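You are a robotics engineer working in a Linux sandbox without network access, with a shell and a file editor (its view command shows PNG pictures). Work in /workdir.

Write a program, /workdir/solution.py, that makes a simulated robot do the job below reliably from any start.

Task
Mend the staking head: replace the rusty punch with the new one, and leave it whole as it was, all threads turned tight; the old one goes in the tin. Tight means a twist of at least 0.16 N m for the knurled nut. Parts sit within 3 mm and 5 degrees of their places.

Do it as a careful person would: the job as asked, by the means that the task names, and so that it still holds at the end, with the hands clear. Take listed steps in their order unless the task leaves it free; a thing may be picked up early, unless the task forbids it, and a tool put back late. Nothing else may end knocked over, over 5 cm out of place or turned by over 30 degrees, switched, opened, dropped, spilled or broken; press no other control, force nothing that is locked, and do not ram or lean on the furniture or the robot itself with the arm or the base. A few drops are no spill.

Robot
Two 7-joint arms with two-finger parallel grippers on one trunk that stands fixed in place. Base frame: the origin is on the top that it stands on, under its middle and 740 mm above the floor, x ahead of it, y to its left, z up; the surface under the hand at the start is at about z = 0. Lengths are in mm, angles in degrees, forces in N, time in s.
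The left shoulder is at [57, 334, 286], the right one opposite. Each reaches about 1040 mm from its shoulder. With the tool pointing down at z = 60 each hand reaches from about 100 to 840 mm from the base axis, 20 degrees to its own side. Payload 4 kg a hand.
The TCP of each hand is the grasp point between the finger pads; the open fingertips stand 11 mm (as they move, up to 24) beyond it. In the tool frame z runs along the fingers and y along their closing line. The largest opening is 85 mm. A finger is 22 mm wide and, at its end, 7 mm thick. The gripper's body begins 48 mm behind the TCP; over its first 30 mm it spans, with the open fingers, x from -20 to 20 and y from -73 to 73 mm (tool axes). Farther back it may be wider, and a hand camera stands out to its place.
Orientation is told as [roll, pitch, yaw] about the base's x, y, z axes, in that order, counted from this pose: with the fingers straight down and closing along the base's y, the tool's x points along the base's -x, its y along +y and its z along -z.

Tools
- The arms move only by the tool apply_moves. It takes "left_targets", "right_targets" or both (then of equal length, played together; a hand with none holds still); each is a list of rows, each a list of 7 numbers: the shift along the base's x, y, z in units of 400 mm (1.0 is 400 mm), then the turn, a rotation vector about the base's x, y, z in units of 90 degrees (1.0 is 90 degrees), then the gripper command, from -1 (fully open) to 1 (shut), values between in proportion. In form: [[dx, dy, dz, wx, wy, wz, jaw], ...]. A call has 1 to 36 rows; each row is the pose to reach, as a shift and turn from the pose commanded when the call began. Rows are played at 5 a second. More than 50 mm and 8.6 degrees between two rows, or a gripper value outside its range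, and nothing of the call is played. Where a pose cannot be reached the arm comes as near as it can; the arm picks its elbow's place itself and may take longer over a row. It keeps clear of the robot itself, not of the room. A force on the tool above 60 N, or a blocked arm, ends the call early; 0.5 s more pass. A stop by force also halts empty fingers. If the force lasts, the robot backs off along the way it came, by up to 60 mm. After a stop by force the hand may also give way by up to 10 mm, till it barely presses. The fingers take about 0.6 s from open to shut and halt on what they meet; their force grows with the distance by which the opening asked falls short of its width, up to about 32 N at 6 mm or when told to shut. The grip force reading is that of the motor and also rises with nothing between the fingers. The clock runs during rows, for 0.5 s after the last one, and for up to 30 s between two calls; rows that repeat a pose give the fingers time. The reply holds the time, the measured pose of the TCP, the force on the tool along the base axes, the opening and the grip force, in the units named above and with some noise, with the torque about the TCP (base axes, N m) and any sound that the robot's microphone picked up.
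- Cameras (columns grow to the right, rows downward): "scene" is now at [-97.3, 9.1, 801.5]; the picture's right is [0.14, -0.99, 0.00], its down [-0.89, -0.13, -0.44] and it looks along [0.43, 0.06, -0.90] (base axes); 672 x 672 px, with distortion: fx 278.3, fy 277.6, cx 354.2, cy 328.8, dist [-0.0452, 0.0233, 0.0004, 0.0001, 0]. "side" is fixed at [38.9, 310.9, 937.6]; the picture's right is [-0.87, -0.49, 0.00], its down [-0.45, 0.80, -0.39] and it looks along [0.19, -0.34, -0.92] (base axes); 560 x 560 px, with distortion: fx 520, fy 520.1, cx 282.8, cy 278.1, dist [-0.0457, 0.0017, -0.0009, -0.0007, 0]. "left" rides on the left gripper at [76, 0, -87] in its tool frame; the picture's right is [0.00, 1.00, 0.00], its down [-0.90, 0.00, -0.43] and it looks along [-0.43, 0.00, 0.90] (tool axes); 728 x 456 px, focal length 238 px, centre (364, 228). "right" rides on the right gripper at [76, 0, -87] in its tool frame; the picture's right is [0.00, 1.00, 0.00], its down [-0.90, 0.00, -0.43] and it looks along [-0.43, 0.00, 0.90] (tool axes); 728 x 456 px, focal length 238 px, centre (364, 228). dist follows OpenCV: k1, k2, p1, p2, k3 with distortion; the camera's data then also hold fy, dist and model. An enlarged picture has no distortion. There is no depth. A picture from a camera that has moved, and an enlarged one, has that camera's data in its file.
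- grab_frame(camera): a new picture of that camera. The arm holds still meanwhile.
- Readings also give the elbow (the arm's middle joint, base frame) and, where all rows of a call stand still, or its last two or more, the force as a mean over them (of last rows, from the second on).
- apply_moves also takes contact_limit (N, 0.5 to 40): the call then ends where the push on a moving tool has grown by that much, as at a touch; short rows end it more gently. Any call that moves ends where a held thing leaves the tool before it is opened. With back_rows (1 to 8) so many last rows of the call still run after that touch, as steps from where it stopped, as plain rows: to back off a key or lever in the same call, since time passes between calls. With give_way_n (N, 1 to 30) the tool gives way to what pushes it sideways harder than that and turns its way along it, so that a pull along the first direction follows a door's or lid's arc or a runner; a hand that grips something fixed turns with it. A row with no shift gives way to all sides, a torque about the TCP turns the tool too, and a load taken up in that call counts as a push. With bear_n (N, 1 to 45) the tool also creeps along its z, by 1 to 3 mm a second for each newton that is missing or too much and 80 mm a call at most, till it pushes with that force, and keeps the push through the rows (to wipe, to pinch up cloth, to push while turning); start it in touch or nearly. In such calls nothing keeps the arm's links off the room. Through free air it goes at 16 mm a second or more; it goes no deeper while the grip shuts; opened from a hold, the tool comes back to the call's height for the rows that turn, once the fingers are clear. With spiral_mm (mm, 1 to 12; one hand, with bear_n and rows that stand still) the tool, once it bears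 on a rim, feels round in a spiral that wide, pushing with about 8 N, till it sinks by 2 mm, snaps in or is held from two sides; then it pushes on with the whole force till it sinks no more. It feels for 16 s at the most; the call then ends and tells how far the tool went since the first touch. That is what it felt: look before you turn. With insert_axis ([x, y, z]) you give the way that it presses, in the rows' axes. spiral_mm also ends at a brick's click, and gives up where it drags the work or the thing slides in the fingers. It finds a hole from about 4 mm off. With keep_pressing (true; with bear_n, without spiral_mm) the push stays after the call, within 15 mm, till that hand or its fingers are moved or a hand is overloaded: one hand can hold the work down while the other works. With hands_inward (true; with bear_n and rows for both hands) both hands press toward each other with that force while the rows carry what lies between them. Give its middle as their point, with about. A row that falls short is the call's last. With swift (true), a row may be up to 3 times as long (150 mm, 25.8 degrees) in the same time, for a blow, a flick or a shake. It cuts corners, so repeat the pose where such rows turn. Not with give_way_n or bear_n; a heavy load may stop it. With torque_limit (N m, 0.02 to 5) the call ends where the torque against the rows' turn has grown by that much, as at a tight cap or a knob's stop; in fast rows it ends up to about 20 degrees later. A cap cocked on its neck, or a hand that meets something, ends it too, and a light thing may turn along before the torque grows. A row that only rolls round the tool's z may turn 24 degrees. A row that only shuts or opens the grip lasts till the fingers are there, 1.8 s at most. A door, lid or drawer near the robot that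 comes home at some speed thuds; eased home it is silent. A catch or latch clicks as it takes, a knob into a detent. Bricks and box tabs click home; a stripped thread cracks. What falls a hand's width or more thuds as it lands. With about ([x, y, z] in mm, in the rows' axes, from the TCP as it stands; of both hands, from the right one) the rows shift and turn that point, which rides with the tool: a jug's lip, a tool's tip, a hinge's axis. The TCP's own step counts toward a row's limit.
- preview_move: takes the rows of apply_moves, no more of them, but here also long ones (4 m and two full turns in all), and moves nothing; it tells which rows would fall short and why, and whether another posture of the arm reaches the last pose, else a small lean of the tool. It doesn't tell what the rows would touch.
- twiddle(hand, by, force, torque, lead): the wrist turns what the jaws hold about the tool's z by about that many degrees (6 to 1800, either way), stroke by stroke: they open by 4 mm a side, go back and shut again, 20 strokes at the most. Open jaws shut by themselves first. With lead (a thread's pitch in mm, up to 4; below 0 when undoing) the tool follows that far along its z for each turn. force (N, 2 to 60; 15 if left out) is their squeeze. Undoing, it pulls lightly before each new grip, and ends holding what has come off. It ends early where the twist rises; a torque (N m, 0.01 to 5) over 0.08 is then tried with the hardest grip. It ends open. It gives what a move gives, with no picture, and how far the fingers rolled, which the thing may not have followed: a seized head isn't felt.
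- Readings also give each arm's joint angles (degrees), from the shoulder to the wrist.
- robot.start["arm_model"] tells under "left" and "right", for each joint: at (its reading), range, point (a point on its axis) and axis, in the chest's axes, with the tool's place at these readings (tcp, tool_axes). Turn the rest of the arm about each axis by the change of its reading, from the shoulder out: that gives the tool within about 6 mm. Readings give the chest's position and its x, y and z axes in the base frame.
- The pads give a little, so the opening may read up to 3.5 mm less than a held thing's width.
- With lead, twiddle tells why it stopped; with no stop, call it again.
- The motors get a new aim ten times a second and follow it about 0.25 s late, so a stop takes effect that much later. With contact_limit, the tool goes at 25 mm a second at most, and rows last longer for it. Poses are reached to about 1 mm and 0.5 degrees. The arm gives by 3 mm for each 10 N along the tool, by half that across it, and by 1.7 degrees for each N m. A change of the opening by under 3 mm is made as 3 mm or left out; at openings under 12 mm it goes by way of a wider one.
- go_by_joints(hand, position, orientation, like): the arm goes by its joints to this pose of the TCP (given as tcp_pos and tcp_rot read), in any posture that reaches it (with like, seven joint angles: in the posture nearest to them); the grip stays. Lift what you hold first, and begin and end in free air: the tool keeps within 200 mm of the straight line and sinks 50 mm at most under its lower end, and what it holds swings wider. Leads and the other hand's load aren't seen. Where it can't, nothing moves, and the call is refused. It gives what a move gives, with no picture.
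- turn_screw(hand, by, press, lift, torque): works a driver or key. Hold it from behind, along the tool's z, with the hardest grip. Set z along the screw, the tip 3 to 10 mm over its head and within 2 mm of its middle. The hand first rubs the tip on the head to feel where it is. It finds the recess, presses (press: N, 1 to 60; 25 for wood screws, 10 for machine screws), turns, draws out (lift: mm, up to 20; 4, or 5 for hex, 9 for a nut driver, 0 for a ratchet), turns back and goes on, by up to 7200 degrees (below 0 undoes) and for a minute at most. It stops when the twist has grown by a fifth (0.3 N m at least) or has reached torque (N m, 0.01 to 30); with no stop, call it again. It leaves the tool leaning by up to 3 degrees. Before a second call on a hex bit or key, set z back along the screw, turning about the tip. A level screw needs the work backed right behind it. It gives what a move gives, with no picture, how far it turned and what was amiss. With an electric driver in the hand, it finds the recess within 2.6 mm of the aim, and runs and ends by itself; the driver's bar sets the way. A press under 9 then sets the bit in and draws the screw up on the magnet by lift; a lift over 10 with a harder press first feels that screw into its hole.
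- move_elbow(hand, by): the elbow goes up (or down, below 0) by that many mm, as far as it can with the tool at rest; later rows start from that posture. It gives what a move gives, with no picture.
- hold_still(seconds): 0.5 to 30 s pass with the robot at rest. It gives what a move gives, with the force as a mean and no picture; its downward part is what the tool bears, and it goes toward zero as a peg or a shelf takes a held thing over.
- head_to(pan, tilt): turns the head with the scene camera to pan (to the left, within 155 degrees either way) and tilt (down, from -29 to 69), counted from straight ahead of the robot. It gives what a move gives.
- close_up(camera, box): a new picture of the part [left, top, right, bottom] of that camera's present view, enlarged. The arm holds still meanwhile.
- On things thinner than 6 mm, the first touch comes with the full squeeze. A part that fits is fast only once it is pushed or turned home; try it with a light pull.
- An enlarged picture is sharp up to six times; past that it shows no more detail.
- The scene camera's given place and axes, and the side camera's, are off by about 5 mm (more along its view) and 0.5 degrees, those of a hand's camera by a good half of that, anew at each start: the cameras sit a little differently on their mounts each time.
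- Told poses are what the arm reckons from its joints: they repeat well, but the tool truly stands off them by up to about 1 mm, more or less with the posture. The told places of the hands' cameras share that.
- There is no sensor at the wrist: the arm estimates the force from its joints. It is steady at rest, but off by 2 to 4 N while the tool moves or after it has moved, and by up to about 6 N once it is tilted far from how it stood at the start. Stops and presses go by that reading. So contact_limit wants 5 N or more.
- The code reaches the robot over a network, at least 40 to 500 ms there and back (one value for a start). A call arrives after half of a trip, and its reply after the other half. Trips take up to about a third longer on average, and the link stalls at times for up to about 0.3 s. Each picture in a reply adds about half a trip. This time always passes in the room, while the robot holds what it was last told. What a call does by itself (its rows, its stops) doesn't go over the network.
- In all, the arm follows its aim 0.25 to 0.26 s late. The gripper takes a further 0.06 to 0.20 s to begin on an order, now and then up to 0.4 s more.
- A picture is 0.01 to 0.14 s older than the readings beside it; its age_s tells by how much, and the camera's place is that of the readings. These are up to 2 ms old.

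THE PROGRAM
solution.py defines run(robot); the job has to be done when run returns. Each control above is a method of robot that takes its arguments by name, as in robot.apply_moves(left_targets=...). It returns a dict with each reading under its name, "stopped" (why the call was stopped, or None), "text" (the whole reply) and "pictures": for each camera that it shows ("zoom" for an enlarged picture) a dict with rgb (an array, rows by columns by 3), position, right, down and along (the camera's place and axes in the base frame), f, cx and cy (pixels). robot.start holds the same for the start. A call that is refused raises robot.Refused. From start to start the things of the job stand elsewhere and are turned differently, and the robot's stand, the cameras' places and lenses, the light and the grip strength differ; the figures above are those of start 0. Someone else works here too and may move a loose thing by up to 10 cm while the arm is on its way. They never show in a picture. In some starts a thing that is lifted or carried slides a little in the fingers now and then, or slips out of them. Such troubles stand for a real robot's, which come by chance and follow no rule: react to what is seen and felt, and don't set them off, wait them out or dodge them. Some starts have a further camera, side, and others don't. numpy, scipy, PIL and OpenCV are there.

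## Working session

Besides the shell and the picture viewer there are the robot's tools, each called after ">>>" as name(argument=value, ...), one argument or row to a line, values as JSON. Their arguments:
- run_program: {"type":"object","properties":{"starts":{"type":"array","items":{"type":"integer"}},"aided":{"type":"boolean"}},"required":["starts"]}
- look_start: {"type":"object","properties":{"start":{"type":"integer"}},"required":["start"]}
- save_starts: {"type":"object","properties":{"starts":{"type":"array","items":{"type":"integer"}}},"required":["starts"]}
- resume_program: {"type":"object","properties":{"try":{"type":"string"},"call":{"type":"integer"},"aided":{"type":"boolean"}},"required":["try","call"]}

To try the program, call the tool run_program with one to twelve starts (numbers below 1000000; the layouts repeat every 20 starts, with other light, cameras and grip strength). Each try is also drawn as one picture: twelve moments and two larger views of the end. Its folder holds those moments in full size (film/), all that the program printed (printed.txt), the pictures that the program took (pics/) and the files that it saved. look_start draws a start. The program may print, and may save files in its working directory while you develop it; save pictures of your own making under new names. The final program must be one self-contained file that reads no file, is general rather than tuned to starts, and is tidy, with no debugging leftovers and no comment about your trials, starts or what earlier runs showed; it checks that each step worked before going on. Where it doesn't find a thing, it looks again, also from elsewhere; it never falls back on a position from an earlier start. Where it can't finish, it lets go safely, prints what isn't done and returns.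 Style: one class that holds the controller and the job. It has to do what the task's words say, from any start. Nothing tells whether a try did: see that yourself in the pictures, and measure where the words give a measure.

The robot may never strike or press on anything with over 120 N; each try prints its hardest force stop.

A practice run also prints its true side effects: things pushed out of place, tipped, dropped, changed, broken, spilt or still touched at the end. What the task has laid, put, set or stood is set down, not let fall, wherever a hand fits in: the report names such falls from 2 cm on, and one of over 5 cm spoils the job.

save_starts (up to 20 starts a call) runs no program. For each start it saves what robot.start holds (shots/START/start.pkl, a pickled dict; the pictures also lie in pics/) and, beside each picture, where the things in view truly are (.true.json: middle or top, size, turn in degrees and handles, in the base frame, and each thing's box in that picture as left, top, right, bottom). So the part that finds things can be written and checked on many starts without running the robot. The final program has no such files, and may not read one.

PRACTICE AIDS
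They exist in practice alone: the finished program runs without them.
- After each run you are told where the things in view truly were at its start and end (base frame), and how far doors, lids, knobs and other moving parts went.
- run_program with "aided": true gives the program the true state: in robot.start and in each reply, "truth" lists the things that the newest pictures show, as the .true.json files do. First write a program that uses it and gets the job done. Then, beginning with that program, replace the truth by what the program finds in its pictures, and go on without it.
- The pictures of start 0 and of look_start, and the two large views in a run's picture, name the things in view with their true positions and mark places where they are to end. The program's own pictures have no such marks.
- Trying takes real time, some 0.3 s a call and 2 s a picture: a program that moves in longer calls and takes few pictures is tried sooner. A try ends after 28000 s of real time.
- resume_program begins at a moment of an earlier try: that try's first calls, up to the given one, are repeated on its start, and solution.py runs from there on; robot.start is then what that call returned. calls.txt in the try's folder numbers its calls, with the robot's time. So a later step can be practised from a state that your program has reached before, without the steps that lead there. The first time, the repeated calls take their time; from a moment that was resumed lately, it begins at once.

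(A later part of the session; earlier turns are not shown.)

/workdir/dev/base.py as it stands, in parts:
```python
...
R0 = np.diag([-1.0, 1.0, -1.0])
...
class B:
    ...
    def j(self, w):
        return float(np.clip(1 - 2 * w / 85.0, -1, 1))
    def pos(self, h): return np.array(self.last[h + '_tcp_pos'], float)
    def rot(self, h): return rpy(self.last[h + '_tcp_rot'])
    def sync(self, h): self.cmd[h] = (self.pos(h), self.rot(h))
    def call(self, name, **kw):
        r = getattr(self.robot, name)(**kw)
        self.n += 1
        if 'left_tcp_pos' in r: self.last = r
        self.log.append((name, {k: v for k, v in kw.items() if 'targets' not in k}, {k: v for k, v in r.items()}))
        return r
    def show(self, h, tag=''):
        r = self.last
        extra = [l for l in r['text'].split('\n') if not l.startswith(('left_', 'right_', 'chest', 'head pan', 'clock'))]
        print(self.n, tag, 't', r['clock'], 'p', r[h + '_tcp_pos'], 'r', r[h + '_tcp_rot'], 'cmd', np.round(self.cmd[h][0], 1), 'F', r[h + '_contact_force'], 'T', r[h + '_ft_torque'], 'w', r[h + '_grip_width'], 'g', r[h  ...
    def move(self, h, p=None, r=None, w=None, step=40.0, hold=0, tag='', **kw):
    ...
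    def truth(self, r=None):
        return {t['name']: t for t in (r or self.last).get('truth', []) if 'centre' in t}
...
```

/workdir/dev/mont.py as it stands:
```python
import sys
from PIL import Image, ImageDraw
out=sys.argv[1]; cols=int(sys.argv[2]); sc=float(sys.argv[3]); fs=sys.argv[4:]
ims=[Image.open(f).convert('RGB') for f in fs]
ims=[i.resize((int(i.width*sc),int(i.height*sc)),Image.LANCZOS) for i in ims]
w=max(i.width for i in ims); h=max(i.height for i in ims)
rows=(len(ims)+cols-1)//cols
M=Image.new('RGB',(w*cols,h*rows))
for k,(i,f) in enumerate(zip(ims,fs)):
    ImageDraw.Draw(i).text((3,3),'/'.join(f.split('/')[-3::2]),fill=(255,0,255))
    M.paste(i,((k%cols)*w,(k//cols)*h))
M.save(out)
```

>>> resume_program(
  try="runs/005_start0",
  call=37,
  aided=true,
)

```text
start 0: the program ran to its end; ended at 224 s after 39 calls; force stops 0; side effects: rusty punch is still touched; picture: runs/006_start0/film.png
truly, at the start (base frame, mm): staking head middle [277.0, 8.0, 52.0], turned -124.0 degrees; new punch middle [216.0, -196.0, 30.0], turned -114.0 degrees; guard cap middle [277.0, 8.0, 108.0], turned -124.0 degrees; tin top [183.0, 233.0, 4.0], turned -87.0 degrees; staking head leaflet middle [540.0, 4.0, 133.0], turned -91.0 degrees; blue air hose middle [493.0, 390.0, 4.0]; tin middle [183.0, 233.0, 13.0], turned -87.0 degrees; blue hose plug middle [471.0, 502.0, 7.0], turned 180.0 degrees; punch block middle [209.0, -193.0, 8.0], turned -114.0 degrees; blue hose plug middle [515.0, 502.0, 7.0], turned -180.0 degrees; blue hose plug middle [557.0, 502.0, 7.0], turned -180.0 degrees
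truly, at the end (base frame, mm): staking head middle [277.0, 8.0, 52.0], turned -124.0 degrees; new punch middle [216.0, -196.0, 30.0], turned -114.0 degrees; brass collar middle [218.0, -53.0, 8.0], turned -59.0 degrees; knurled nut middle [201.0, -90.0, 18.0], turned 60.0 degrees; guard cap middle [329.0, -131.0, 42.0], turned -125.0 degrees; rusty punch middle [277.0, 8.0, 143.0], turned -124.0 degrees; tin top [183.0, 233.0, 4.0], turned -87.0 degrees; tin middle [183.0, 233.0, 13.0], turned -87.0 degrees; punch block middle [209.0, -193.0, 8.0], turned -114.0 degrees; staking head leaflet middle [540.0, 4.0, 133.0], turned -91.0 degrees; blue air hose middle [493.0, 390.0, 4.0]; blue hose plug middle [471.0, 502.0, 7.0], turned 180.0 degrees; black air hose middle [493.0, -345.0, 4.0]
0, 18.0], 'size': [30.0, 30.0, 36.0], 'yaw': 60.0, 'tilt': 0, 'foot_top_z': [0.0, 36.0]}
     {'name': 'guard cap', 'centre': [329.0, -131.0, 42.0], 'size': [45.0, 45.0, 84.0], 'yaw': -125.0, 'tilt': 0, 'foot_top_z': [0.0, 84.0]}
     {'name': 'rusty punch', 'centre': [277.0, 8.0, 118.0], 'size': [10.0, 10.0, 48.0], 'yaw': -124.0, 'tilt': 0, 'foot_top_z': [94.0, 142.0]}
     {'name': 'tin', 'centre': [183.0, 233.0, 13.0], 'size': [130.0, 100.0, 25.0], 'yaw': -87.0, 'tilt': 0, 'foot_top_z': [0.0, 25.0]}
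     {'name': 'punch block', 'centre': [209.0, -193.0, 8.0], 'size': [70.0, 60.0, 16.0], 'yaw': -114.0, 'tilt': 0, 'foot_top_z': [0.0, 16.0]}
27  t 214.5 p [359.8, -60.5, 189.8] r [0.1, -0.1, 0.3] cmd [360. -60. 190.] F [1.1, 0.5, -0.3] T [-0.19, 0.17, -0.09] w 30.0 g 0.0 J [1.0, 34.0, -61.9, 103.6, 33.6, 63.1, 105.4] stop None ["right joints allow a turn about the tool's z of: [360.0, -110.0]"]
28  t 215.8 p [277.2, 7.6, 179.8] r [-0.1, -0.2, 0.3] cmd [277.   8. 180.] F [0.6, -0.1, 0.6] T [-0.02, 0.15, -0.06] w 24.8 g 0.1 J [17.7, 33.7, -59.4, 104.7, 33.4, 61.1, 90.3] stop None ["right joints allow a turn about the tool's z of: [350.0, -120.0]"]
31  t 217.4 p [276.8, 7.6, 130.1] r [0.0, 0.0, 0.3] cmd [277.   8. 131.] F [0.0, -0.5, -0.9] T [0.12, -0.05, 0.03] w 24.8 g 0.0 J [20.7, 37.8, -54.9, 108.8, 38.4, 54.0, 86.3] stop None ["right joints allow a turn about the tool's z of: [350.0, -120.0]"]
32  t 218.9 p [276.7, 8.0, 130.8] r [0.1, -0.1, 0.3] cmd [277.   8. 131.] F [0.2, 0.9, 0.5] T [0.19, 0.01, -0.08] w 10.0 g 31.6 J [20.6, 37.7, -55.0, 108.9, 38.3, 53.9, 86.2] stop None ["right joints allow a turn about the tool's z of: [350.0, -120.0]"]
35  t 222.9 p [276.9, 8.0, 156.4] r [0.1, -0.1, 0.3] cmd [277.   8. 156.] F [0.1, 0.4, -0.1] T [-0.07, -0.02, -0.24] w 10.0 g 31.7 J [19.0, 35.6, -57.3, 106.8, 35.5, 57.5, 88.6] stop None ["right joints allow a turn about the tool's z of: [350.0, -120.0]"]
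      {'name': 'brass collar', 'centre': [218.0, -53.0, 8.0], 'size': [15.0, 15.0, 11.0], 'yaw': -59.0, 'tilt': 90, 'foot_top_z': [-3.0, 19.0]}
      {'name': 'knurled nut', 'centre': [201.0, -90.0, 18.0], 'size': [30.0, 30.0, 36.0], 'yaw': 60.0, 'tilt': 0, 'foot_top_z': [0.0, 36.0]}
      {'name': 'rusty punch', 'centre': [277.0, 8.0, 143.0], 'size': [10.0, 10.0, 48.0], 'yaw': -124.0, 'tilt': 1, 'foot_top_z': [119.0, 167.0]}
      {'name': 'new punch', 'centre': [216.0, -196.0, 30.0], 'size': [10.0, 10.0, 48.0], 'yaw': -114.0, 'tilt': 0, 'foot_top_z': [6.0, 54.0]}
```

```bash
cd /workdir; cut -c1-260 runs/006_start0/printed.txt; ls runs/006_start0/pics/*.png
```

```text
1  t 186.3 p [276.9, 7.9, 199.4] r [-0.2, 0.0, 0.2] cmd [277.   8. 200.] F [0.5, -0.7, -1.8] T [0.03, 0.07, -0.01] w 28.8 g 31.6 J [15.7, 33.4, -62.9, 102.6, 32.8, 64.9, 90.6] stop None ["right joints allow a turn about the tool's z of: [350.0, -120.0]"]
2  t 187.8 p [200.0, -90.0, 199.6] r [-0.1, 0.0, 0.2] cmd [200. -90. 200.] F [-0.4, -0.3, -1.6] T [0.09, 0.03, -0.09] w 28.8 g 31.2 J [-4.2, 19.4, -78.3, 122.6, 23.2, 55.7, 93.2] stop None ["right joints allow a turn about the tool's z of: [290.0, -150.0]"]
3  t 189.5 p [200.2, -90.0, 35.0] r [0.0, -0.1, 0.3] cmd [200. -90.  35.] F [-0.7, 0.4, -0.8] T [-0.12, 0.03, -0.11] w 28.8 g 32.0 J [31.1, 36.6, -38.7, 136.6, 60.4, 25.5, 58.7] stop None ["right joints allow a turn about the tool's z of: [360.0, -130.0]"]
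4 down t 191.6 p [200.1, -90.2, 26.5] r [0.0, 0.0, 0.3] cmd [200. -90.  18.] F [0.3, -0.7, -0.2] T [0.01, 0.09, -0.01] w 28.8 g 31.7 J [33.0, 37.6, -36.1, 136.9, 63.4, 23.8, 56.0] stop stopped in row 7 (right hand): the force on the tool changed by as much as 
5  t 193.1 p [200.1, -90.2, 26.4] r [0.0, 0.0, 0.3] cmd [200.1 -90.2  26.5] F [0.6, -0.2, -0.5] T [0.01, 0.09, -0.01] w 50.4 g 0.0 J [33.0, 37.6, -36.1, 136.9, 63.4, 23.8, 56.0] stop None ["right joints allow a turn about the tool's z of: [360.0, -130.0]"]
6  t 194.8 p [199.7, -89.8, 190.0] r [0.2, -0.1, 0.3] cmd [200. -90. 190.] F [0.3, 0.0, 0.7] T [-0.04, 0.11, -0.05] w 50.4 g 0.0 J [-1.8, 19.4, -75.4, 124.0, 23.7, 53.2, 92.8] stop None ["right joints allow a turn about the tool's z of: [290.0, -150.0]"]
7  t 196.3 p [277.2, 8.2, 174.7] r [-0.1, 0.1, 0.2] cmd [277.   8. 175.] F [-0.7, -1.1, -0.2] T [0.28, -0.09, -0.21] w 30.4 g 0.1 J [17.4, 35.0, -60.2, 104.9, 34.5, 61.0, 89.3] stop None ["right joints allow a turn about the tool's z of: [350.0, -120.0]"]
10  t 197.8 p [276.6, 8.3, 143.6] r [0.0, 0.0, 0.3] cmd [277.   8. 144.] F [-1.1, 0.2, -0.4] T [0.06, -0.09, -0.11] w 30.4 g 0.1 J [19.4, 37.3, -57.3, 107.7, 37.7, 56.4, 86.6] stop None ["right joints allow a turn about the tool's z of: [350.0, -120.0]"]
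13  t 199.6 p [277.0, 8.2, 144.0] r [0.1, -0.1, 0.3] cmd [277.   8. 144.] F [-1.1, 0.1, -0.4] T [0.06, -0.09, -0.1] w 15.6 g 31.5 J [19.3, 37.2, -57.3, 107.7, 37.8, 56.3, 86.6] stop None ["right joints allow a turn about the tool's z of: [350.0, -120.0]"]
16  t 203.3 p [277.3, 8.6, 178.7] r [0.1, -0.1, 0.3] cmd [277.   8. 179.] F [-0.7, 0.8, -0.2] T [-0.12, -0.11, -0.1] w 15.6 g 31.8 J [17.2, 34.4, -60.4, 104.7, 34.1, 61.2, 89.6] stop None ["right joints allow a turn about the tool's z of: [350.0, -120.0]"]
      {'name': 'brass collar', 'centre': [277.0, 8.0, 158.0], 'size': [15.0, 15.0, 11.0], 'yaw': -124.0, 'tilt': 1, 'foot_top_z': [152.0, 164.0]}
      {'name': 'knurled nut', 'centre': [201.0, -90.0, 18.0], 'size': [30.0, 30.0, 36.0], 'yaw': 60.0, 'tilt': 0, 'foot_top_z': [0.0, 36.0]}
      {'name': 'rusty punch', 'centre': [277.0, 8.0, 118.0], 'size': [10.0, 10.0, 48.0], 'yaw': -124.0, 'tilt': 0, 'foot_top_z': [94.0, 142.0]}
      {'name': 'new punch', 'centre': [216.0, -196.0, 30.0], 'size': [10.0, 10.0, 48.0], 'yaw': -114.0, 'tilt': 0, 'foot_top_z': [6.0, 54.0]}
21  t 205.9 p [350.3, -39.6, 179.0] r [0.1, 0.0, 0.3] cmd [350. -40. 179.] F [-0.2, -0.3, -0.9] T [-0.03, -0.01, -0.25] w 0.0 g 25.5 J [5.2, 35.8, -61.0, 103.2, 35.2, 62.4, 101.5] stop stopped in row 3 (right hand): the held thing left the tool; the commanded 
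22  t 207.5 p [359.9, -60.2, 39.9] r [0.0, 0.0, 0.3] cmd [360. -60.  40.] F [0.5, 0.5, -0.5] T [-0.09, 0.02, 0.03] w 0.0 g 25.6 J [11.1, 47.1, -46.7, 113.2, 51.4, 43.0, 91.0] stop None ["right joints allow a turn about the tool's z of: [360.0, -100.0]"]
23 down t 210.5 p [360.0, -59.6, 24.0] r [0.1, 0.0, 0.3] cmd [360. -60.  20.] F [0.9, 1.1, 1.5] T [-0.14, 0.24, -0.09] w 0.0 g 25.7 J [12.3, 48.7, -44.7, 113.6, 53.5, 41.0, 89.3] stop stopped in row 10 (right hand): the force on the tool changed by as much as 
24  t 212.0 p [359.9, -59.6, 24.0] r [0.0, 0.0, 0.3] cmd [360.  -59.6  24. ] F [0.9, 0.5, 0.9] T [-0.03, 0.13, -0.14] w 30.0 g 0.1 J [12.3, 48.7, -44.7, 113.5, 53.5, 41.1, 89.4] stop None ["right joints allow a turn about the tool's z of: [360.0, -100.0]"]
     {'name': 'staking head', 'centre': [277.0, 8.0, 52.0], 'size': [120.0, 120.0, 104.0], 'yaw': -124.0, 'tilt': 0, 'foot_top_z': [0.0, 104.0]}
     {'name': 'new punch', 'centre': [216.0, -196.0, 30.0], 'size': [10.0, 10.0, 48.0], 'yaw': -114.0, 'tilt': 0, 'foot_top_z': [6.0, 54.0]}
     {'name': 'brass collar', 'centre': [218.0, -53.0, 8.0], 'size': [15.0, 15.0, 11.0], 'yaw': -59.0, 'tilt': 90, 'foot_top_z': [-3.0, 19.0]}
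     {'name': 'knurled nut', 'centre': [201.0, -90.0, 18.0], 'size': [30.0, 30.0, 36.0], 'yaw': 60.0, 'tilt': 0, 'foot_top_z': [0.0, 36.0]}
     {'name': 'guard cap', 'centre': [329.0, -131.0, 42.0], 'size': [45.0, 45.0, 84.0], 'yaw': -125.0, 'tilt': 0, 'foot_top_z': [0.0, 84.0]}
     {'name': 'rusty punch', 'centre': [277.0, 8.0, 118.0], 'size': [10.0, 10.0, 48.0], 'yaw': -124.0, 'tilt': 0, 'foot_top_z': [94.0, 142.0]}
     {'name': 'tin', 'centre': [183.0, 233.0, 13.0], 'size': [130.0, 100.0, 25.0], 'yaw': -87.0, 'tilt': 0, 'foot_top_z': [0.0, 25.0]}
     {'name': 'punch block', 'centre': [209.0, -193.0, 8.0], 'size': [70.0, 60.0, 16.0], 'yaw': -114.0, 'tilt': 0, 'foot_top_z': [0.0, 16.0]}
27  t 214.5 p [359.8, -60.5, 189.8] r [0.1, -0.1, 0.3] cmd [360. -60. 190.] F [1.1, 0.5, -0.3] T [-0.19, 0.17, -0.09] w 30.0 g 0.0 J [1.0, 34.0, -61.9, 103.6, 33.6, 63.1, 105.4] stop None ["right joints allow a turn about the tool's z of: [360.0, -110.0]"]
28  t 215.8 p [277.2, 7.6, 179.8] r [-0.1, -0.2, 0.3] cmd [277.   8. 180.] F [0.6, -0.1, 0.6] T [-0.02, 0.15, -0.06] w 24.8 g 0.1 J [17.7, 33.7, -59.4, 104.7, 33.4, 61.1, 90.3] stop None ["right joints allow a turn about the tool's z of: [350.0, -120.0]"]
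31  t 217.4 p [276.8, 7.6, 130.1] r [0.0, 0.0, 0.3] cmd [277.   8. 131.] F [0.0, -0.5, -0.9] T [0.12, -0.05, 0.03] w 24.8 g 0.0 J [20.7, 37.8, -54.9, 108.8, 38.4, 54.0, 86.3] stop None ["right joints allow a turn about the tool's z of: [350.0, -120.0]"]
32  t 218.9 p [276.7, 8.0, 130.8] r [0.1, -0.1, 0.3] cmd [277.   8. 131.] F [0.2, 0.9, 0.5] T [0.19, 0.01, -0.08] w 10.0 g 31.6 J [20.6, 37.7, -55.0, 108.9, 38.3, 53.9, 86.2] stop None ["right joints allow a turn about the tool's z of: [350.0, -120.0]"]
35  t 222.9 p [276.9, 8.0, 156.4] r [0.1, -0.1, 0.3] cmd [277.   8. 156.] F [0.1, 0.4, -0.1] T [-0.07, -0.02, -0.24] w 10.0 g 31.7 J [19.0, 35.6, -57.3, 106.8, 35.5, 57.5, 88.6] stop None ["right joints allow a turn about the tool's z of: [350.0, -120.0]"]
      {'name': 'brass collar', 'centre': [218.0, -53.0, 8.0], 'size': [15.0, 15.0, 11.0], 'yaw': -59.0, 'tilt': 90, 'foot_top_z': [-3.0, 19.0]}
      {'name': 'knurled nut', 'centre': [201.0, -90.0, 18.0], 'size': [30.0, 30.0, 36.0], 'yaw': 60.0, 'tilt': 0, 'foot_top_z': [0.0, 36.0]}
      {'name': 'rusty punch', 'centre': [277.0, 8.0, 143.0], 'size': [10.0, 10.0, 48.0], 'yaw': -124.0, 'tilt': 1, 'foot_top_z': [119.0, 167.0]}
      {'name': 'new punch', 'centre': [216.0, -196.0, 30.0], 'size': [10.0, 10.0, 48.0], 'yaw': -114.0, 'tilt': 0, 'foot_top_z': [6.0, 54.0]}
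runs/006_start0/pics/061_right.png
runs/006_start0/pics/062_zoom.png
runs/006_start0/pics/064_right.png
runs/006_start0/pics/065_zoom.png
runs/006_start0/pics/068_right.png
runs/006_start0/pics/069_zoom.png
runs/006_start0/pics/071_right.png
runs/006_start0/pics/072_zoom.png
runs/006_start0/pics/073_left.png
runs/006_start0/pics/074_zoom.png
runs/006_start0/pics/080_right.png
runs/006_start0/pics/081_zoom.png
runs/006_start0/pics/084_right.png
runs/006_start0/pics/085_zoom.png
runs/006_start0/pics/088_right.png
runs/006_start0/pics/089_zoom.png
runs/006_start0/pics/092_right.png
runs/006_start0/pics/093_zoom.png
runs/006_start0/pics/094_left.png
runs/006_start0/pics/095_zoom.png
```

```bash
cd /workdir/runs/006_start0/pics;  python3 /workdir/dev/mont.py /tmp/m.png 2 1 062_zoom.png 069_zoom.png 072_zoom.png 074_zoom.png 085_zoom.png 089_zoom.png 093_zoom.png 095_zoom.png; tail -22 ../calls.txt | head -8
```

```text
55 203.7 s close_up
56 204.0 s grab_frame
57 204.3 s close_up
58 205.9 s apply_moves
59 207.5 s apply_moves
60 210.5 s apply_moves
61 212.0 s apply_moves
62 212.2 s grab_frame
```

View /tmp/m.png

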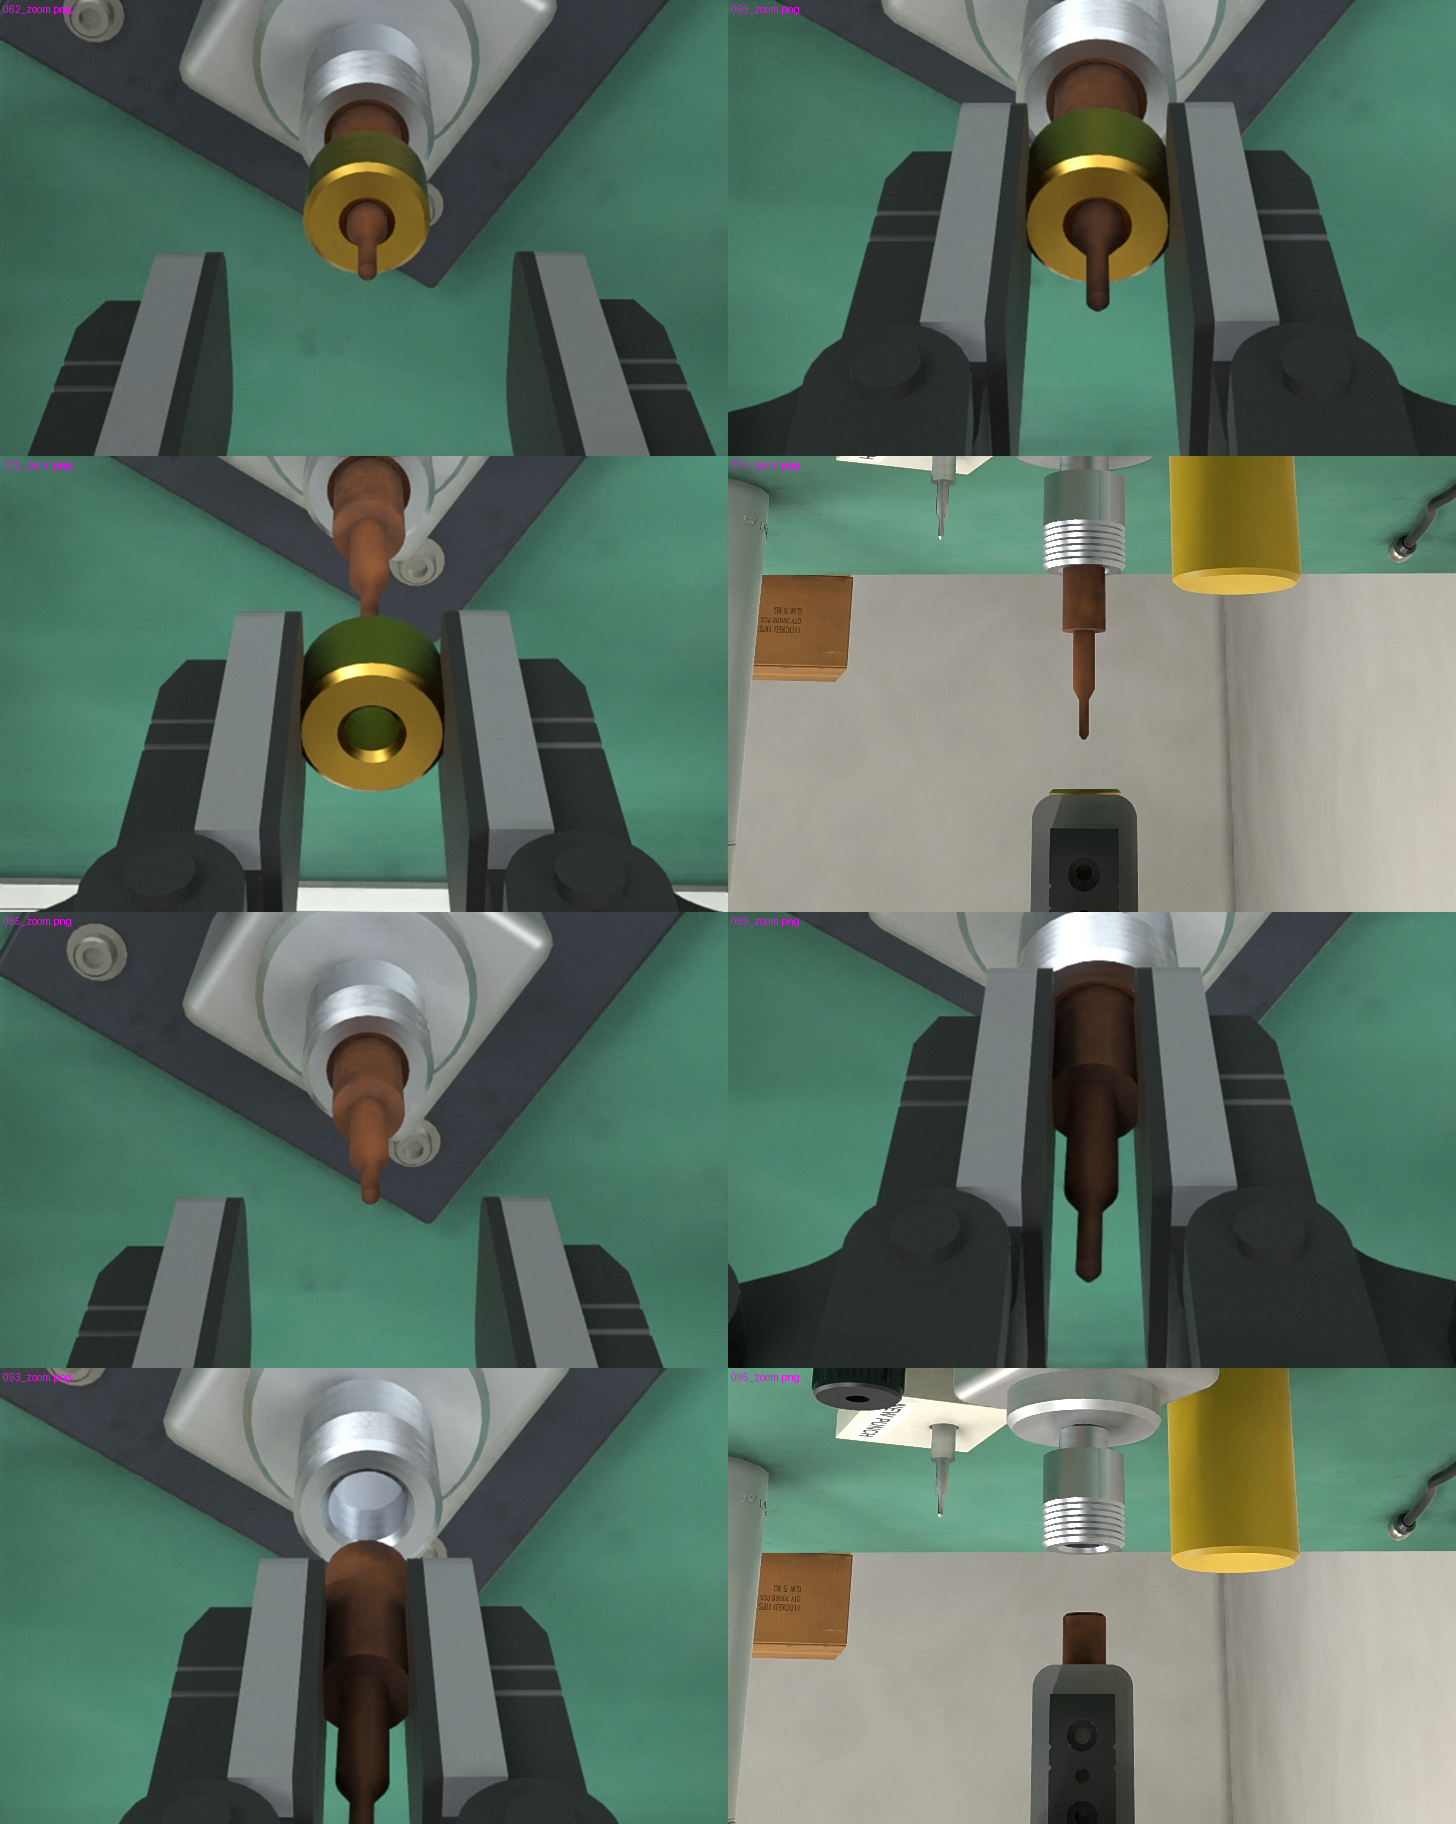

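```bash
cd /workdir; df -h . | tail -1; grep -o 'stop stopped.*' runs/006_start0/printed.txt | cut -c1-420; cat > /tmp/b.py <<'EOF'
import pickle, json, numpy as np
from PIL import Image
ims=[]
for i in range(20):
    s=pickle.load(open(f'shots/{i}/start.pkl','rb'))
    P=s['pictures']
    print(i,[ (c,P[c]['f'],P[c]['cx'],P[c]['cy']) for c in ('left','right','scene')], P['scene']['dist'], np.round(P['left']['position']-s['left_tcp_pos'],1), s['arm_model']['left']['point'][0], s['arm_model']['right']['point'][0], s['left_joint angles'][6], s['right_joint angles'][6])
    ims.append(P['right']['rgb'])
W=np.vstack([np.hstack([im for im in ims[r*3:r*3+3]]) for r in range(4)])
Image.fromarray(W).resize((1638,1368)).save('/tmp/all.png')
EOF
python3 /tmp/b.py
```

```text
/dev/vda        252G  1.5G   80G   2% /
stop stopped in row 7 (right hand): the force on the tool changed by as much as was asked; the commanded pose now lies on the row's line, as far along as the tool got ["right joints allow a turn about the tool's z of: [360.0, -130.0]", "stopped in row 7 (right hand): the force on the tool changed by as much as was asked; the commanded pose now lies on the row's line, as far along as the tool got"]
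stop stopped in row 3 (right hand): the held thing left the tool; the commanded pose is now the measured one ["right joints allow a turn about the tool's z of: [360.0, -110.0]", 'heard: thud', 'stopped in row 3 (right hand): the held thing left the tool; the commanded pose is now the measured one']
stop stopped in row 10 (right hand): the force on the tool changed by as much as was asked; the commanded pose now lies on the row's line, as far along as the tool got ["right joints allow a turn about the tool's z of: [360.0, -100.0]", "stopped in row 10 (right hand): the force on the tool changed by as much as was asked; the commanded pose now lies on the row's line, as far along as the tool got"]
0 [('left', 237.7, 364.0, 228.0), ('right', 237.7, 364.0, 228.0), ('scene', 278.3, 354.2, 328.8)] [-0.0452  0.0233  0.0004  0.0001  0.    ] [-76.7  -0.2  86.7] [60.0, 330.0, -128.3] [60.0, -330.0, -128.3] 128.5 146.5
1 [('left', 237.7, 364.0, 228.0), ('right', 237.7, 364.0, 228.0), ('scene', 355.5, 354.2, 328.8)] [-0.0452  0.0233  0.0004  0.0001  0.    ] [-76.8  -0.1  86.5] [60.0, 330.0, -128.3] [60.0, -330.0, -128.3] 132.4 138.6
2 [('left', 237.7, 364.0, 228.0), ('right', 237.7, 364.0, 228.0), ('scene', 273.4, 354.2, 328.8)] [-0.0452  0.0233  0.0004  0.0001  0.    ] [-76.4   0.2  86.8] [60.0, 330.0, -128.3] [60.0, -330.0, -128.3] -158.1 133.6
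3 [('left', 237.7, 364.0, 228.0), ('right', 237.7, 364.0, 228.0), ('scene', 272.6, 354.2, 328.8)] [-0.0452  0.0233  0.0004  0.0001  0.    ] [-75.8  -0.3  86.9] [60.0, 330.0, -128.3] [60.0, -330.0, -128.3] -158.0 135.3
4 [('left', 237.7, 364.0, 228.0), ('right', 237.7, 364.0, 228.0), ('scene', 295.8, 354.2, 328.8)] [-0.0452  0.0233  0.0004  0.0001  0.    ] [-76.6   0.2  86.6] [60.0, 330.0, -128.3] [60.0, -330.0, -128.3] 135.7 -146.1
5 [('left', 237.7, 364.0, 228.0), ('right', 237.7, 364.0, 228.0), ('scene', 267.3, 354.2, 328.8)] [-0.0452  0.0233  0.0004  0.0001  0.    ] [-76.    0.3  86.6] [60.0, 330.0, -128.3] [60.0, -330.0, -128.3] 129.4 139.2
6 [('left', 237.7, 364.0, 228.0), ('right', 237.7, 364.0, 228.0), ('scene', 293.3, 354.2, 328.8)] [-0.0452  0.0233  0.0004  0.0001  0.    ] [-76.7  -0.1  86.6] [60.0, 330.0, -128.3] [60.0, -330.0, -128.3] 139.5 146.7
7 [('left', 237.7, 364.0, 228.0), ('right', 237.7, 364.0, 228.0), ('scene', 296.7, 354.2, 328.8)] [-0.0452  0.0233  0.0004  0.0001  0.    ] [-76.1  -0.4  86.7] [60.0, 330.0, -128.3] [60.0, -330.0, -128.3] 129.0 136.9
8 [('left', 237.7, 364.0, 228.0), ('right', 237.7, 364.0, 228.0), ('scene', 335.0, 354.2, 328.8)] [-0.0452  0.0233  0.0004  0.0001  0.    ] [-76.    0.   86.3] [60.0, 330.0, -128.3] [60.0, -330.0, -128.3] 152.5 148.6
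9 [('left', 237.7, 364.0, 228.0), ('right', 237.7, 364.0, 228.0), ('scene', 324.7, 354.2, 328.8)] [-0.0452  0.0233  0.0004  0.0001  0.    ] [-76.2   0.2  86.8] [60.0, 330.0, -128.3] [60.0, -330.0, -128.3] 141.4 140.7
10 [('left', 237.7, 364.0, 228.0), ('right', 237.7, 364.0, 228.0), ('scene', 294.4, 354.2, 328.8)] [-0.0452  0.0233  0.0004  0.0001  0.    ] [-76.4   0.2  86.6] [60.0, 330.0, -128.3] [60.0, -330.0, -128.3] 141.5 146.5
11 [('left', 237.7, 364.0, 228.0), ('right', 237.7, 364.0, 228.0), ('scene', 313.0, 354.2, 328.8)] [-0.0452  0.0233  0.0004  0.0001  0.    ] [-76.2   0.1  86.5] [60.0, 330.0, -128.3] [60.0, -330.0, -128.3] -146.5 129.7
12 [('left', 237.7, 364.0, 228.0), ('right', 237.7, 364.0, 228.0), ('scene', 339.2, 354.2, 328.8)] [-0.0452  0.0233  0.0004  0.0001  0.    ] [-75.9   0.   86.6] [60.0, 330.0, -128.3] [60.0, -330.0, -128.3] 140.6 138.2
13 [('left', 237.7, 364.0, 228.0), ('right', 237.7, 364.0, 228.0), ('scene', 362.9, 354.2, 328.8)] [-0.0452  0.0233  0.0004  0.0001  0.    ] [-75.8  -0.4  86.9] [60.0, 330.0, -128.3] [60.0, -330.0, -128.3] 139.3 133.7
14 [('left', 237.7, 364.0, 228.0), ('right', 237.7, 364.0, 228.0), ('scene', 270.0, 354.2, 328.8)] [-0.0452  0.0233  0.0004  0.0001  0.    ] [-76.6  -0.3  86.6] [60.0, 330.0, -128.3] [60.0, -330.0, -128.3] 135.8 137.4
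15 [('left', 237.7, 364.0, 228.0), ('right', 237.7, 364.0, 228.0), ('scene', 321.4, 354.2, 328.8)] [-0.0452  0.0233  0.0004  0.0001  0.    ] [-76.6  -0.4  86.4] [60.0, 330.0, -128.3] [60.0, -330.0, -128.3] 147.8 142.4
16 [('left', 237.7, 364.0, 228.0), ('right', 237.7, 364.0, 228.0), ('scene', 363.4, 354.2, 328.8)] [-0.0452  0.0233  0.0004  0.0001  0.    ] [-76.7  -0.6  86.9] [60.0, 330.0, -128.3] [60.0, -330.0, -128.3] -149.0 130.9
17 [('left', 237.7, 364.0, 228.0), ('right', 237.7, 364.0, 228.0), ('scene', 282.2, 354.2, 328.8)] [-0.0452  0.0233  0.0004  0.0001  0.    ] [-75.5   0.3  86.7] [60.0, 330.0, -128.3] [60.0, -330.0, -128.3] 120.4 139.9
18 [('left', 237.7, 364.0, 228.0), ('right', 237.7, 364.0, 228.0), ('scene', 314.2, 354.2, 328.8)] [-0.0452  0.0233  0.0004  0.0001  0.    ] [-76.4   0.   86.5] [60.0, 330.0, -128.3] [60.0, -330.0, -128.3] 137.6 134.0
19 [('left', 237.7, 364.0, 228.0), ('right', 237.7, 364.0, 228.0), ('scene', 342.0, 354.2, 328.8)] [-0.0452  0.0233  0.0004  0.0001  0.    ] [-76.4  -0.3  86.9] [60.0, 330.0, -128.3] [60.0, -330.0, -128.3] 137.2 139.4
```

View /tmp/all.png

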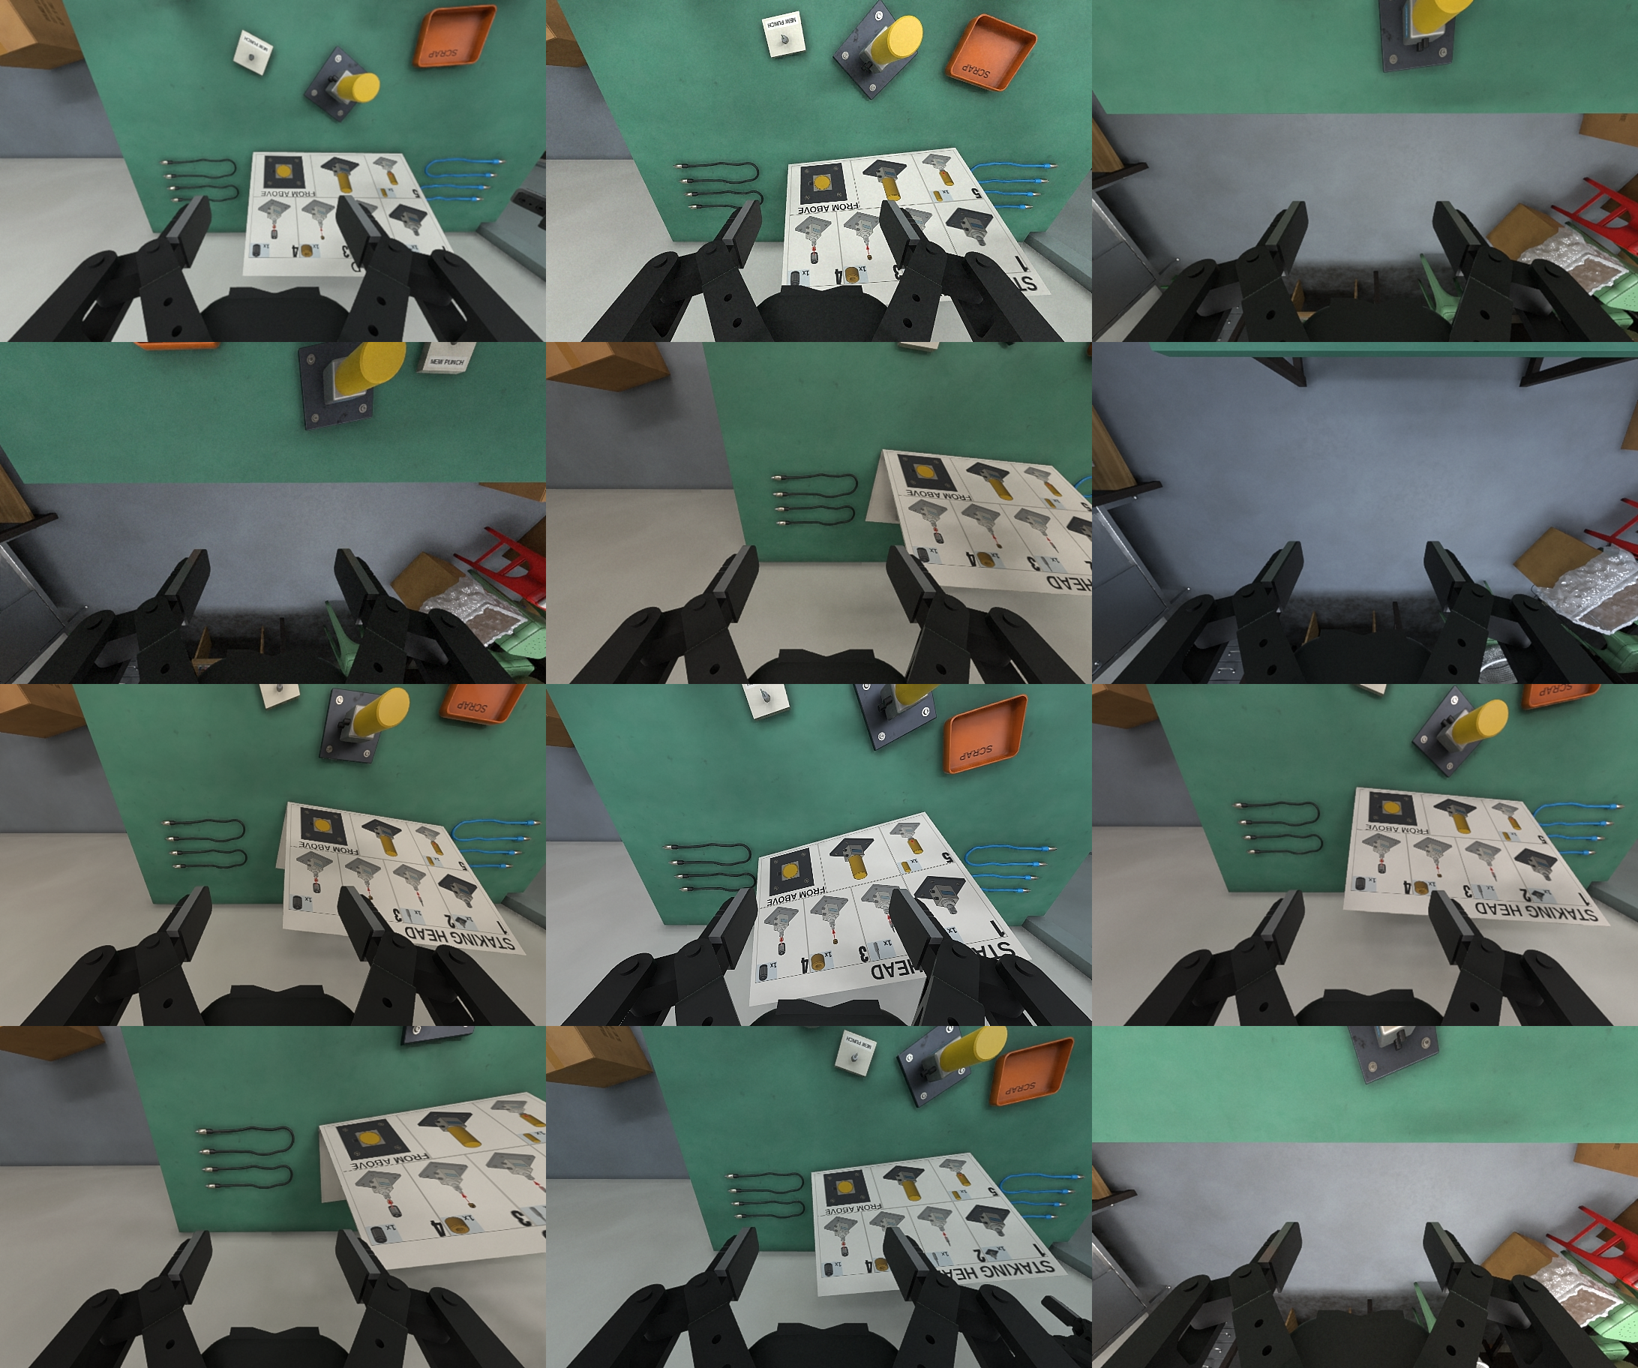

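```bash
cd /workdir; cat > dev/e5.py <<'EOF'
SH = {'left': np.array([60., 330.]), 'right': np.array([60., -330.])}
class P(B):
    shots = []
    def snap(self, tag, h, point=None, half=45, box=None, cam=None):
        cam = cam or h
        if box is None and point is None:
            r = self.call('grab_frame', camera=cam); pic = r['pictures'][cam]
        else:
            if box is None:
                R = self.rot(h).as_matrix() @ R0
                d = R.T @ (np.array(point, float) - self.pos(h)) - [76, 0, -87]
                z = d @ [-0.4305, 0, 0.9026]
                u, v = 364 + 237.7 * d[1] / z, 228 + 237.7 * (d @ [-0.9026, 0, -0.4305]) / z
                hx = half * 728 / 456
                u = np.clip(u, hx, 728 - hx); v = np.clip(v, half, 456 - half)
                box = [u - hx, v - half, u + hx, v + half]
            r = self.call('close_up', camera=cam, box=[float(x) for x in box]); pic = r['pictures']['zoom']
        pic = dict(pic); pic['rgb'] = cv2.imencode('.png', pic['rgb'])[1]
        self.T.update(self.truth(r))
        self.shots.append(dict(tag=tag, hand=h, cam=cam, pic=pic, pos=self.pos(h), rot=self.last[h + '_tcp_rot'], w=self.last[h + '_grip_width'], truth=self.truth(r), box=box))
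        return r
    def yaw(self, h, p, off=0):
        d = np.array(p[:2]) - SH[h]
        return np.degrees(np.arctan2(d[1], d[0])) + 180 + off
    def goto(self, h, p, yaw, w=None, **kw):
        j7 = self.last[h + '_joint angles'][6]
        sg = 1 if h == 'right' else -1
        y0 = self.cmd[h][1].as_euler('xyz', degrees=True)[2]
        est = j7 + sg * (-((self.yaw(h, p) - self.yaw(h, self.cmd[h][0]) + 180) % 360 - 180))
        dy = (yaw - y0 + 180) % 360 - 180
        dy = min((dy - 360, dy, dy + 360), key=lambda d: abs(est + sg * d))
        p0 = self.cmd[h][0]; n = int(np.ceil(abs(dy) / 170)) or 1
        for k in range(1, n + 1):
            r = self.move(h, p0 + (np.array(p) - p0) * k / n, [0, 0, y0 + dy * k / n], w, **kw)
            if r['stopped']: raise RuntimeError(r['stopped'])
    def m(self, *a, **k):
        r = self.move(*a, **k)
        if r['stopped'] and 'left the tool' in r['stopped']: raise RuntimeError(r['stopped'])
        return r
    def exact(self, h, p):
        self.m(h, p, step=10)
        for k in range(2):
            e = np.array(p) - self.pos(h)
            if np.abs(e).max() > 0.3: self.m(h, self.cmd[h][0] + e, tag='trim')
    def park(self, h):
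        p = self.cmd[h][0]
        self.move(h, [p[0], p[1], max(p[2], 340)], w=85)
        s = 1 if h == 'left' else -1
        q = [380, s * 470, 380]
        if self.last[h + '_joint angles'][6] ** 2 > 100 ** 2:
            p = self.cmd[h][0]
            self.goto(h, p, self.yaw(h, p))
        self.goto(h, q, self.yaw(h, q))
    def far(self, p):
        return max(SH, key=lambda h: np.linalg.norm(np.array(p[:2]) - SH[h]))
    def use(self, h):
        if self.active not in (None, h): self.park(self.active)
        self.active = h
    def over(self, h, p, z, off=0, w=None):
        c = self.cmd[h][0]
        if c[2] < 215: self.m(h, [c[0], c[1], 215])
        self.goto(h, [p[0], p[1], 215], self.yaw(h, p, off), w)
        self.m(h, [p[0], p[1], z])
    def fwd(self, h):
        return self.cmd[h][1].apply([1., 0, 0])
    def pick(self, h, name, dz, w, lift, off=0):
        t = self.T[name]; p = np.array([*t['centre'][:2], t['foot_top_z'][0]])
        top = t['foot_top_z'][1]
        self.over(h, p, top + 45, off, w)
        self.snap('wide ' + name, h)
        t = self.T[name]; p = np.array([*t['centre'][:2], t['foot_top_z'][0]])
        self.snap('look ' + name, h, t['centre'], 55)
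        self.m(h, [p[0], p[1], top + 30]); self.exact(h, p + [0, 0, dz])
        self.snap('between ' + name, h, t['centre'], 60)
        if name == 'knurled nut' and p[2] > 50:
            for k in range(3):
                r = self.call('twiddle', hand=h, by=-1800, force=30, torque=0.6, lead=-1.5); self.sync(h); self.show(h, 'tw')
                if r[h + '_grasp_force'] > 5: break
            self.jaw[h] = 1
        else:
            self.m(h, w=0, hold=1)
        self.m(h, self.cmd[h][0] + [0, 0, lift], step=4, contact_limit=25)
        self.snap('held ' + name, h, self.pos(h) - [0, 0, 18], 75)
    def drop(self, h, name, p, z, w, off=0):
        self.over(h, p, z + 12, off)
        self.snap('held2 ' + name, h, self.pos(h) - [0, 0, 18], 75)
        self.m(h, [p[0], p[1], z - 12], step=2, contact_limit=6, tag='down')
        self.m(h, w=w, hold=1)
        self.m(h, self.cmd[h][0] + [0, 0, 45])
        self.snap('set ' + name, h, [p[0], p[1], 10], 70)
    def fit(self, h, name, c, zlook, z0, z1, limit, off=0):
        self.over(h, c, zlook, off)
        self.m(h, self.cmd[h][0] + 30 * self.fwd(h))
        self.snap('aim ' + name, h, [c[0], c[1], 115], 55)
        self.snap('held3 ' + name, h, self.pos(h) - [0, 0, 18], 75)
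        t = self.T[name]; e = np.array(t['centre'][:2]) - self.pos(h)[:2]; print('in hand', t, self.pos(h))
        if np.abs(e).max() < 1.2: e = e * 0
        self.exact(h, [c[0] - e[0], c[1] - e[1], zlook])
        self.exact(h, [c[0] - e[0], c[1] - e[1], z0])
        self.snap('above ' + name, h, self.pos(h) - [0, 0, 25], 60)
        self.m(h, [*self.cmd[h][0][:2], z1], step=2, contact_limit=limit, tag='insert')
        self.snap('in ' + name, h, self.pos(h) - [0, 0, 25], 60); print(self.T[name])
    def job(self):
        self.T = self.truth(self.robot.start); self.active = None
        for h in SH: self.park(h)
        self.call('head_to', pan=0, tilt=69)
        self.snap('scene', 'left', cam='scene')
        self.snap('scenez', 'left', cam='scene', box=[204, 150, 504, 450])
        T = self.T
        c = np.array(T['staking head']['centre'][:2]); tin = np.array(T['tin']['centre'][:2]); blk = np.array(T['new punch']['centre'][:2])
        leaf = T.get('staking head leaflet')
        front = leaf and leaf['centre'][0] > 0
        for h in SH:
            self.use(h)
            self.over(h, [230, 0], 230, 90 if h == 'right' else -90)
            for w in (85, 40, 14):
                self.m(h, w=w, hold=1)
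                self.snap('cal', h, box=[364 - 175, 230, 364 + 175, 230 + 219] if w == 85 else [364 - 112, 225, 364 + 112, 225 + 140])
        A = self.far(c); spots = []
        for k in range(3):
            best = None
            for x in range(60, 400, 10):
                for y in range(-300, 300, 10):
                    q = np.array([x, y], float)
                    cl = [np.linalg.norm(q - c) - 125, np.linalg.norm(q - tin) - 115, np.linalg.norm(q - blk) - 95, np.linalg.norm(q) - 140]
                    cl += [np.linalg.norm(q - s) - 80 for s in spots] + [np.linalg.norm(q - s) - 160 for s in SH.values()] + [np.linalg.norm(q - SH[A]) - 270]
                    if front:
                        a = np.radians(leaf['yaw'] + 90)
                        cl.append((np.array(leaf['centre'][:2]) - q) @ [np.cos(a), np.sin(a)] - 96 - 60)
                    else: cl.append(c[0] + 55 - x)
                    sc = min(min(cl), 15) - 0.02 * np.linalg.norm(q - c)
                    if best is None or sc > best[0]: best = (sc, q)
            spots.append(best[1]); print('spot', best)
        def off(h, p):
            def cl(o):
                a = np.radians(self.yaw(h, p, o)); cam = np.array(p[:2]) - 80 * np.array([np.cos(a), np.sin(a)]); y = 60 * np.array([-np.sin(a), np.cos(a)])
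                obs = [(c, 40), (np.zeros(2), 70), (SH['left'], 55), (SH['right'], 55)]
                if front: obs += [(np.array(leaf['centre'][:2]) + [0, k], 90) for k in range(-200, 201, 50)]
                return min(np.linalg.norm(q - o_) - r for q in (cam, p[:2] + y, p[:2] - y) for o_, r in obs if np.linalg.norm(o_ - p[:2]) > 5)
            return max(range(-90, 91, 15), key=lambda o: min(cl(o), 70) - 0.05 * abs(o))
        self.use(A)
        self.pick(A, 'guard cap', 64, 70, 85); self.drop(A, 'guard cap', spots[0], 64, 70, off(A, spots[0]))
        self.pick(A, 'knurled nut', 25, 50, 45); self.drop(A, 'knurled nut', spots[1], 25, 50, off(A, spots[1]))
        self.pick(A, 'brass collar', 25.5, 32, 32); self.drop(A, 'brass collar', spots[2], 25.5, 32, off(A, spots[2]))
        h = self.far(tin); self.use(h)
        self.pick(h, 'rusty punch', 37, 28, 25); self.drop(h, 'rusty punch', tin, 41, 28, off(h, tin))
        self.park(h); self.active = None
        self.snap('scenez', 'left', cam='scene', box=[204, 150, 504, 450])
        h = self.far(blk); self.use(h)
        self.pick(h, 'new punch', 37, 28, 25, off(h, blk))
        self.fit(h, 'new punch', c, 170, 145, 126, 8)
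        self.m(h, w=28, hold=1); self.m(h, self.cmd[h][0] + [0, 0, 45]); self.snap('done new punch', h, [*c, 118], 55)
        h = A; self.use(h)
        self.pick(h, 'brass collar', 25.5, 32, 20, off(h, spots[2]))
        self.fit(h, 'brass collar', c, 185, 171, 138, 7)
        self.m(h, w=32, hold=1); self.m(h, self.cmd[h][0] + [0, 0, 35]); self.snap('done brass collar', h, [*c, 118], 55)
        self.pick(h, 'knurled nut', 25, 50, 20, off(h, spots[1]))
        self.fit(h, 'knurled nut', c, 185, 171, 120, 7)
        for k in range(3):
            r = self.call('twiddle', hand=h, by=1800, force=20, torque=0.3, lead=1.5); self.sync(h); self.show(h, 'tw')
            self.snap('tight', h, [*c, 118], 55); print(self.T['knurled nut'])
            if r['stopped']: break
        self.jaw[h] = self.j(50)
        self.m(h, self.cmd[h][0] + [0, 0, 55], w=50); self.snap('done knurled nut', h, [*c, 118], 55)
        self.pick(h, 'guard cap', 64, 70, 20, off(h, spots[0]))
        self.fit(h, 'guard cap', c, 215, 210, 122, 20)
        self.m(h, w=70, hold=1); self.m(h, self.cmd[h][0] + [0, 0, 65]); self.snap('done guard cap', h, [*c, 118], 75)
        self.park(h)
def run(robot):
    p = P(robot)
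    try:
        p.job()
    except RuntimeError as e:
        print('FAILED', e)
        h = p.active
        p.sync(h)
        p.call('hold_still', seconds=2)
        p.snap('lost', h)
        p.park(h)
        p.snap('scenez', 'left', cam='scene', box=[204, 150, 504, 450])
    finally:
        pickle.dump(p.shots, open('shots.pkl', 'wb'))
    print('END', p.last['clock'])
EOF
cat dev/base.py dev/e5.py > solution.py
```

```text
(no output)
```

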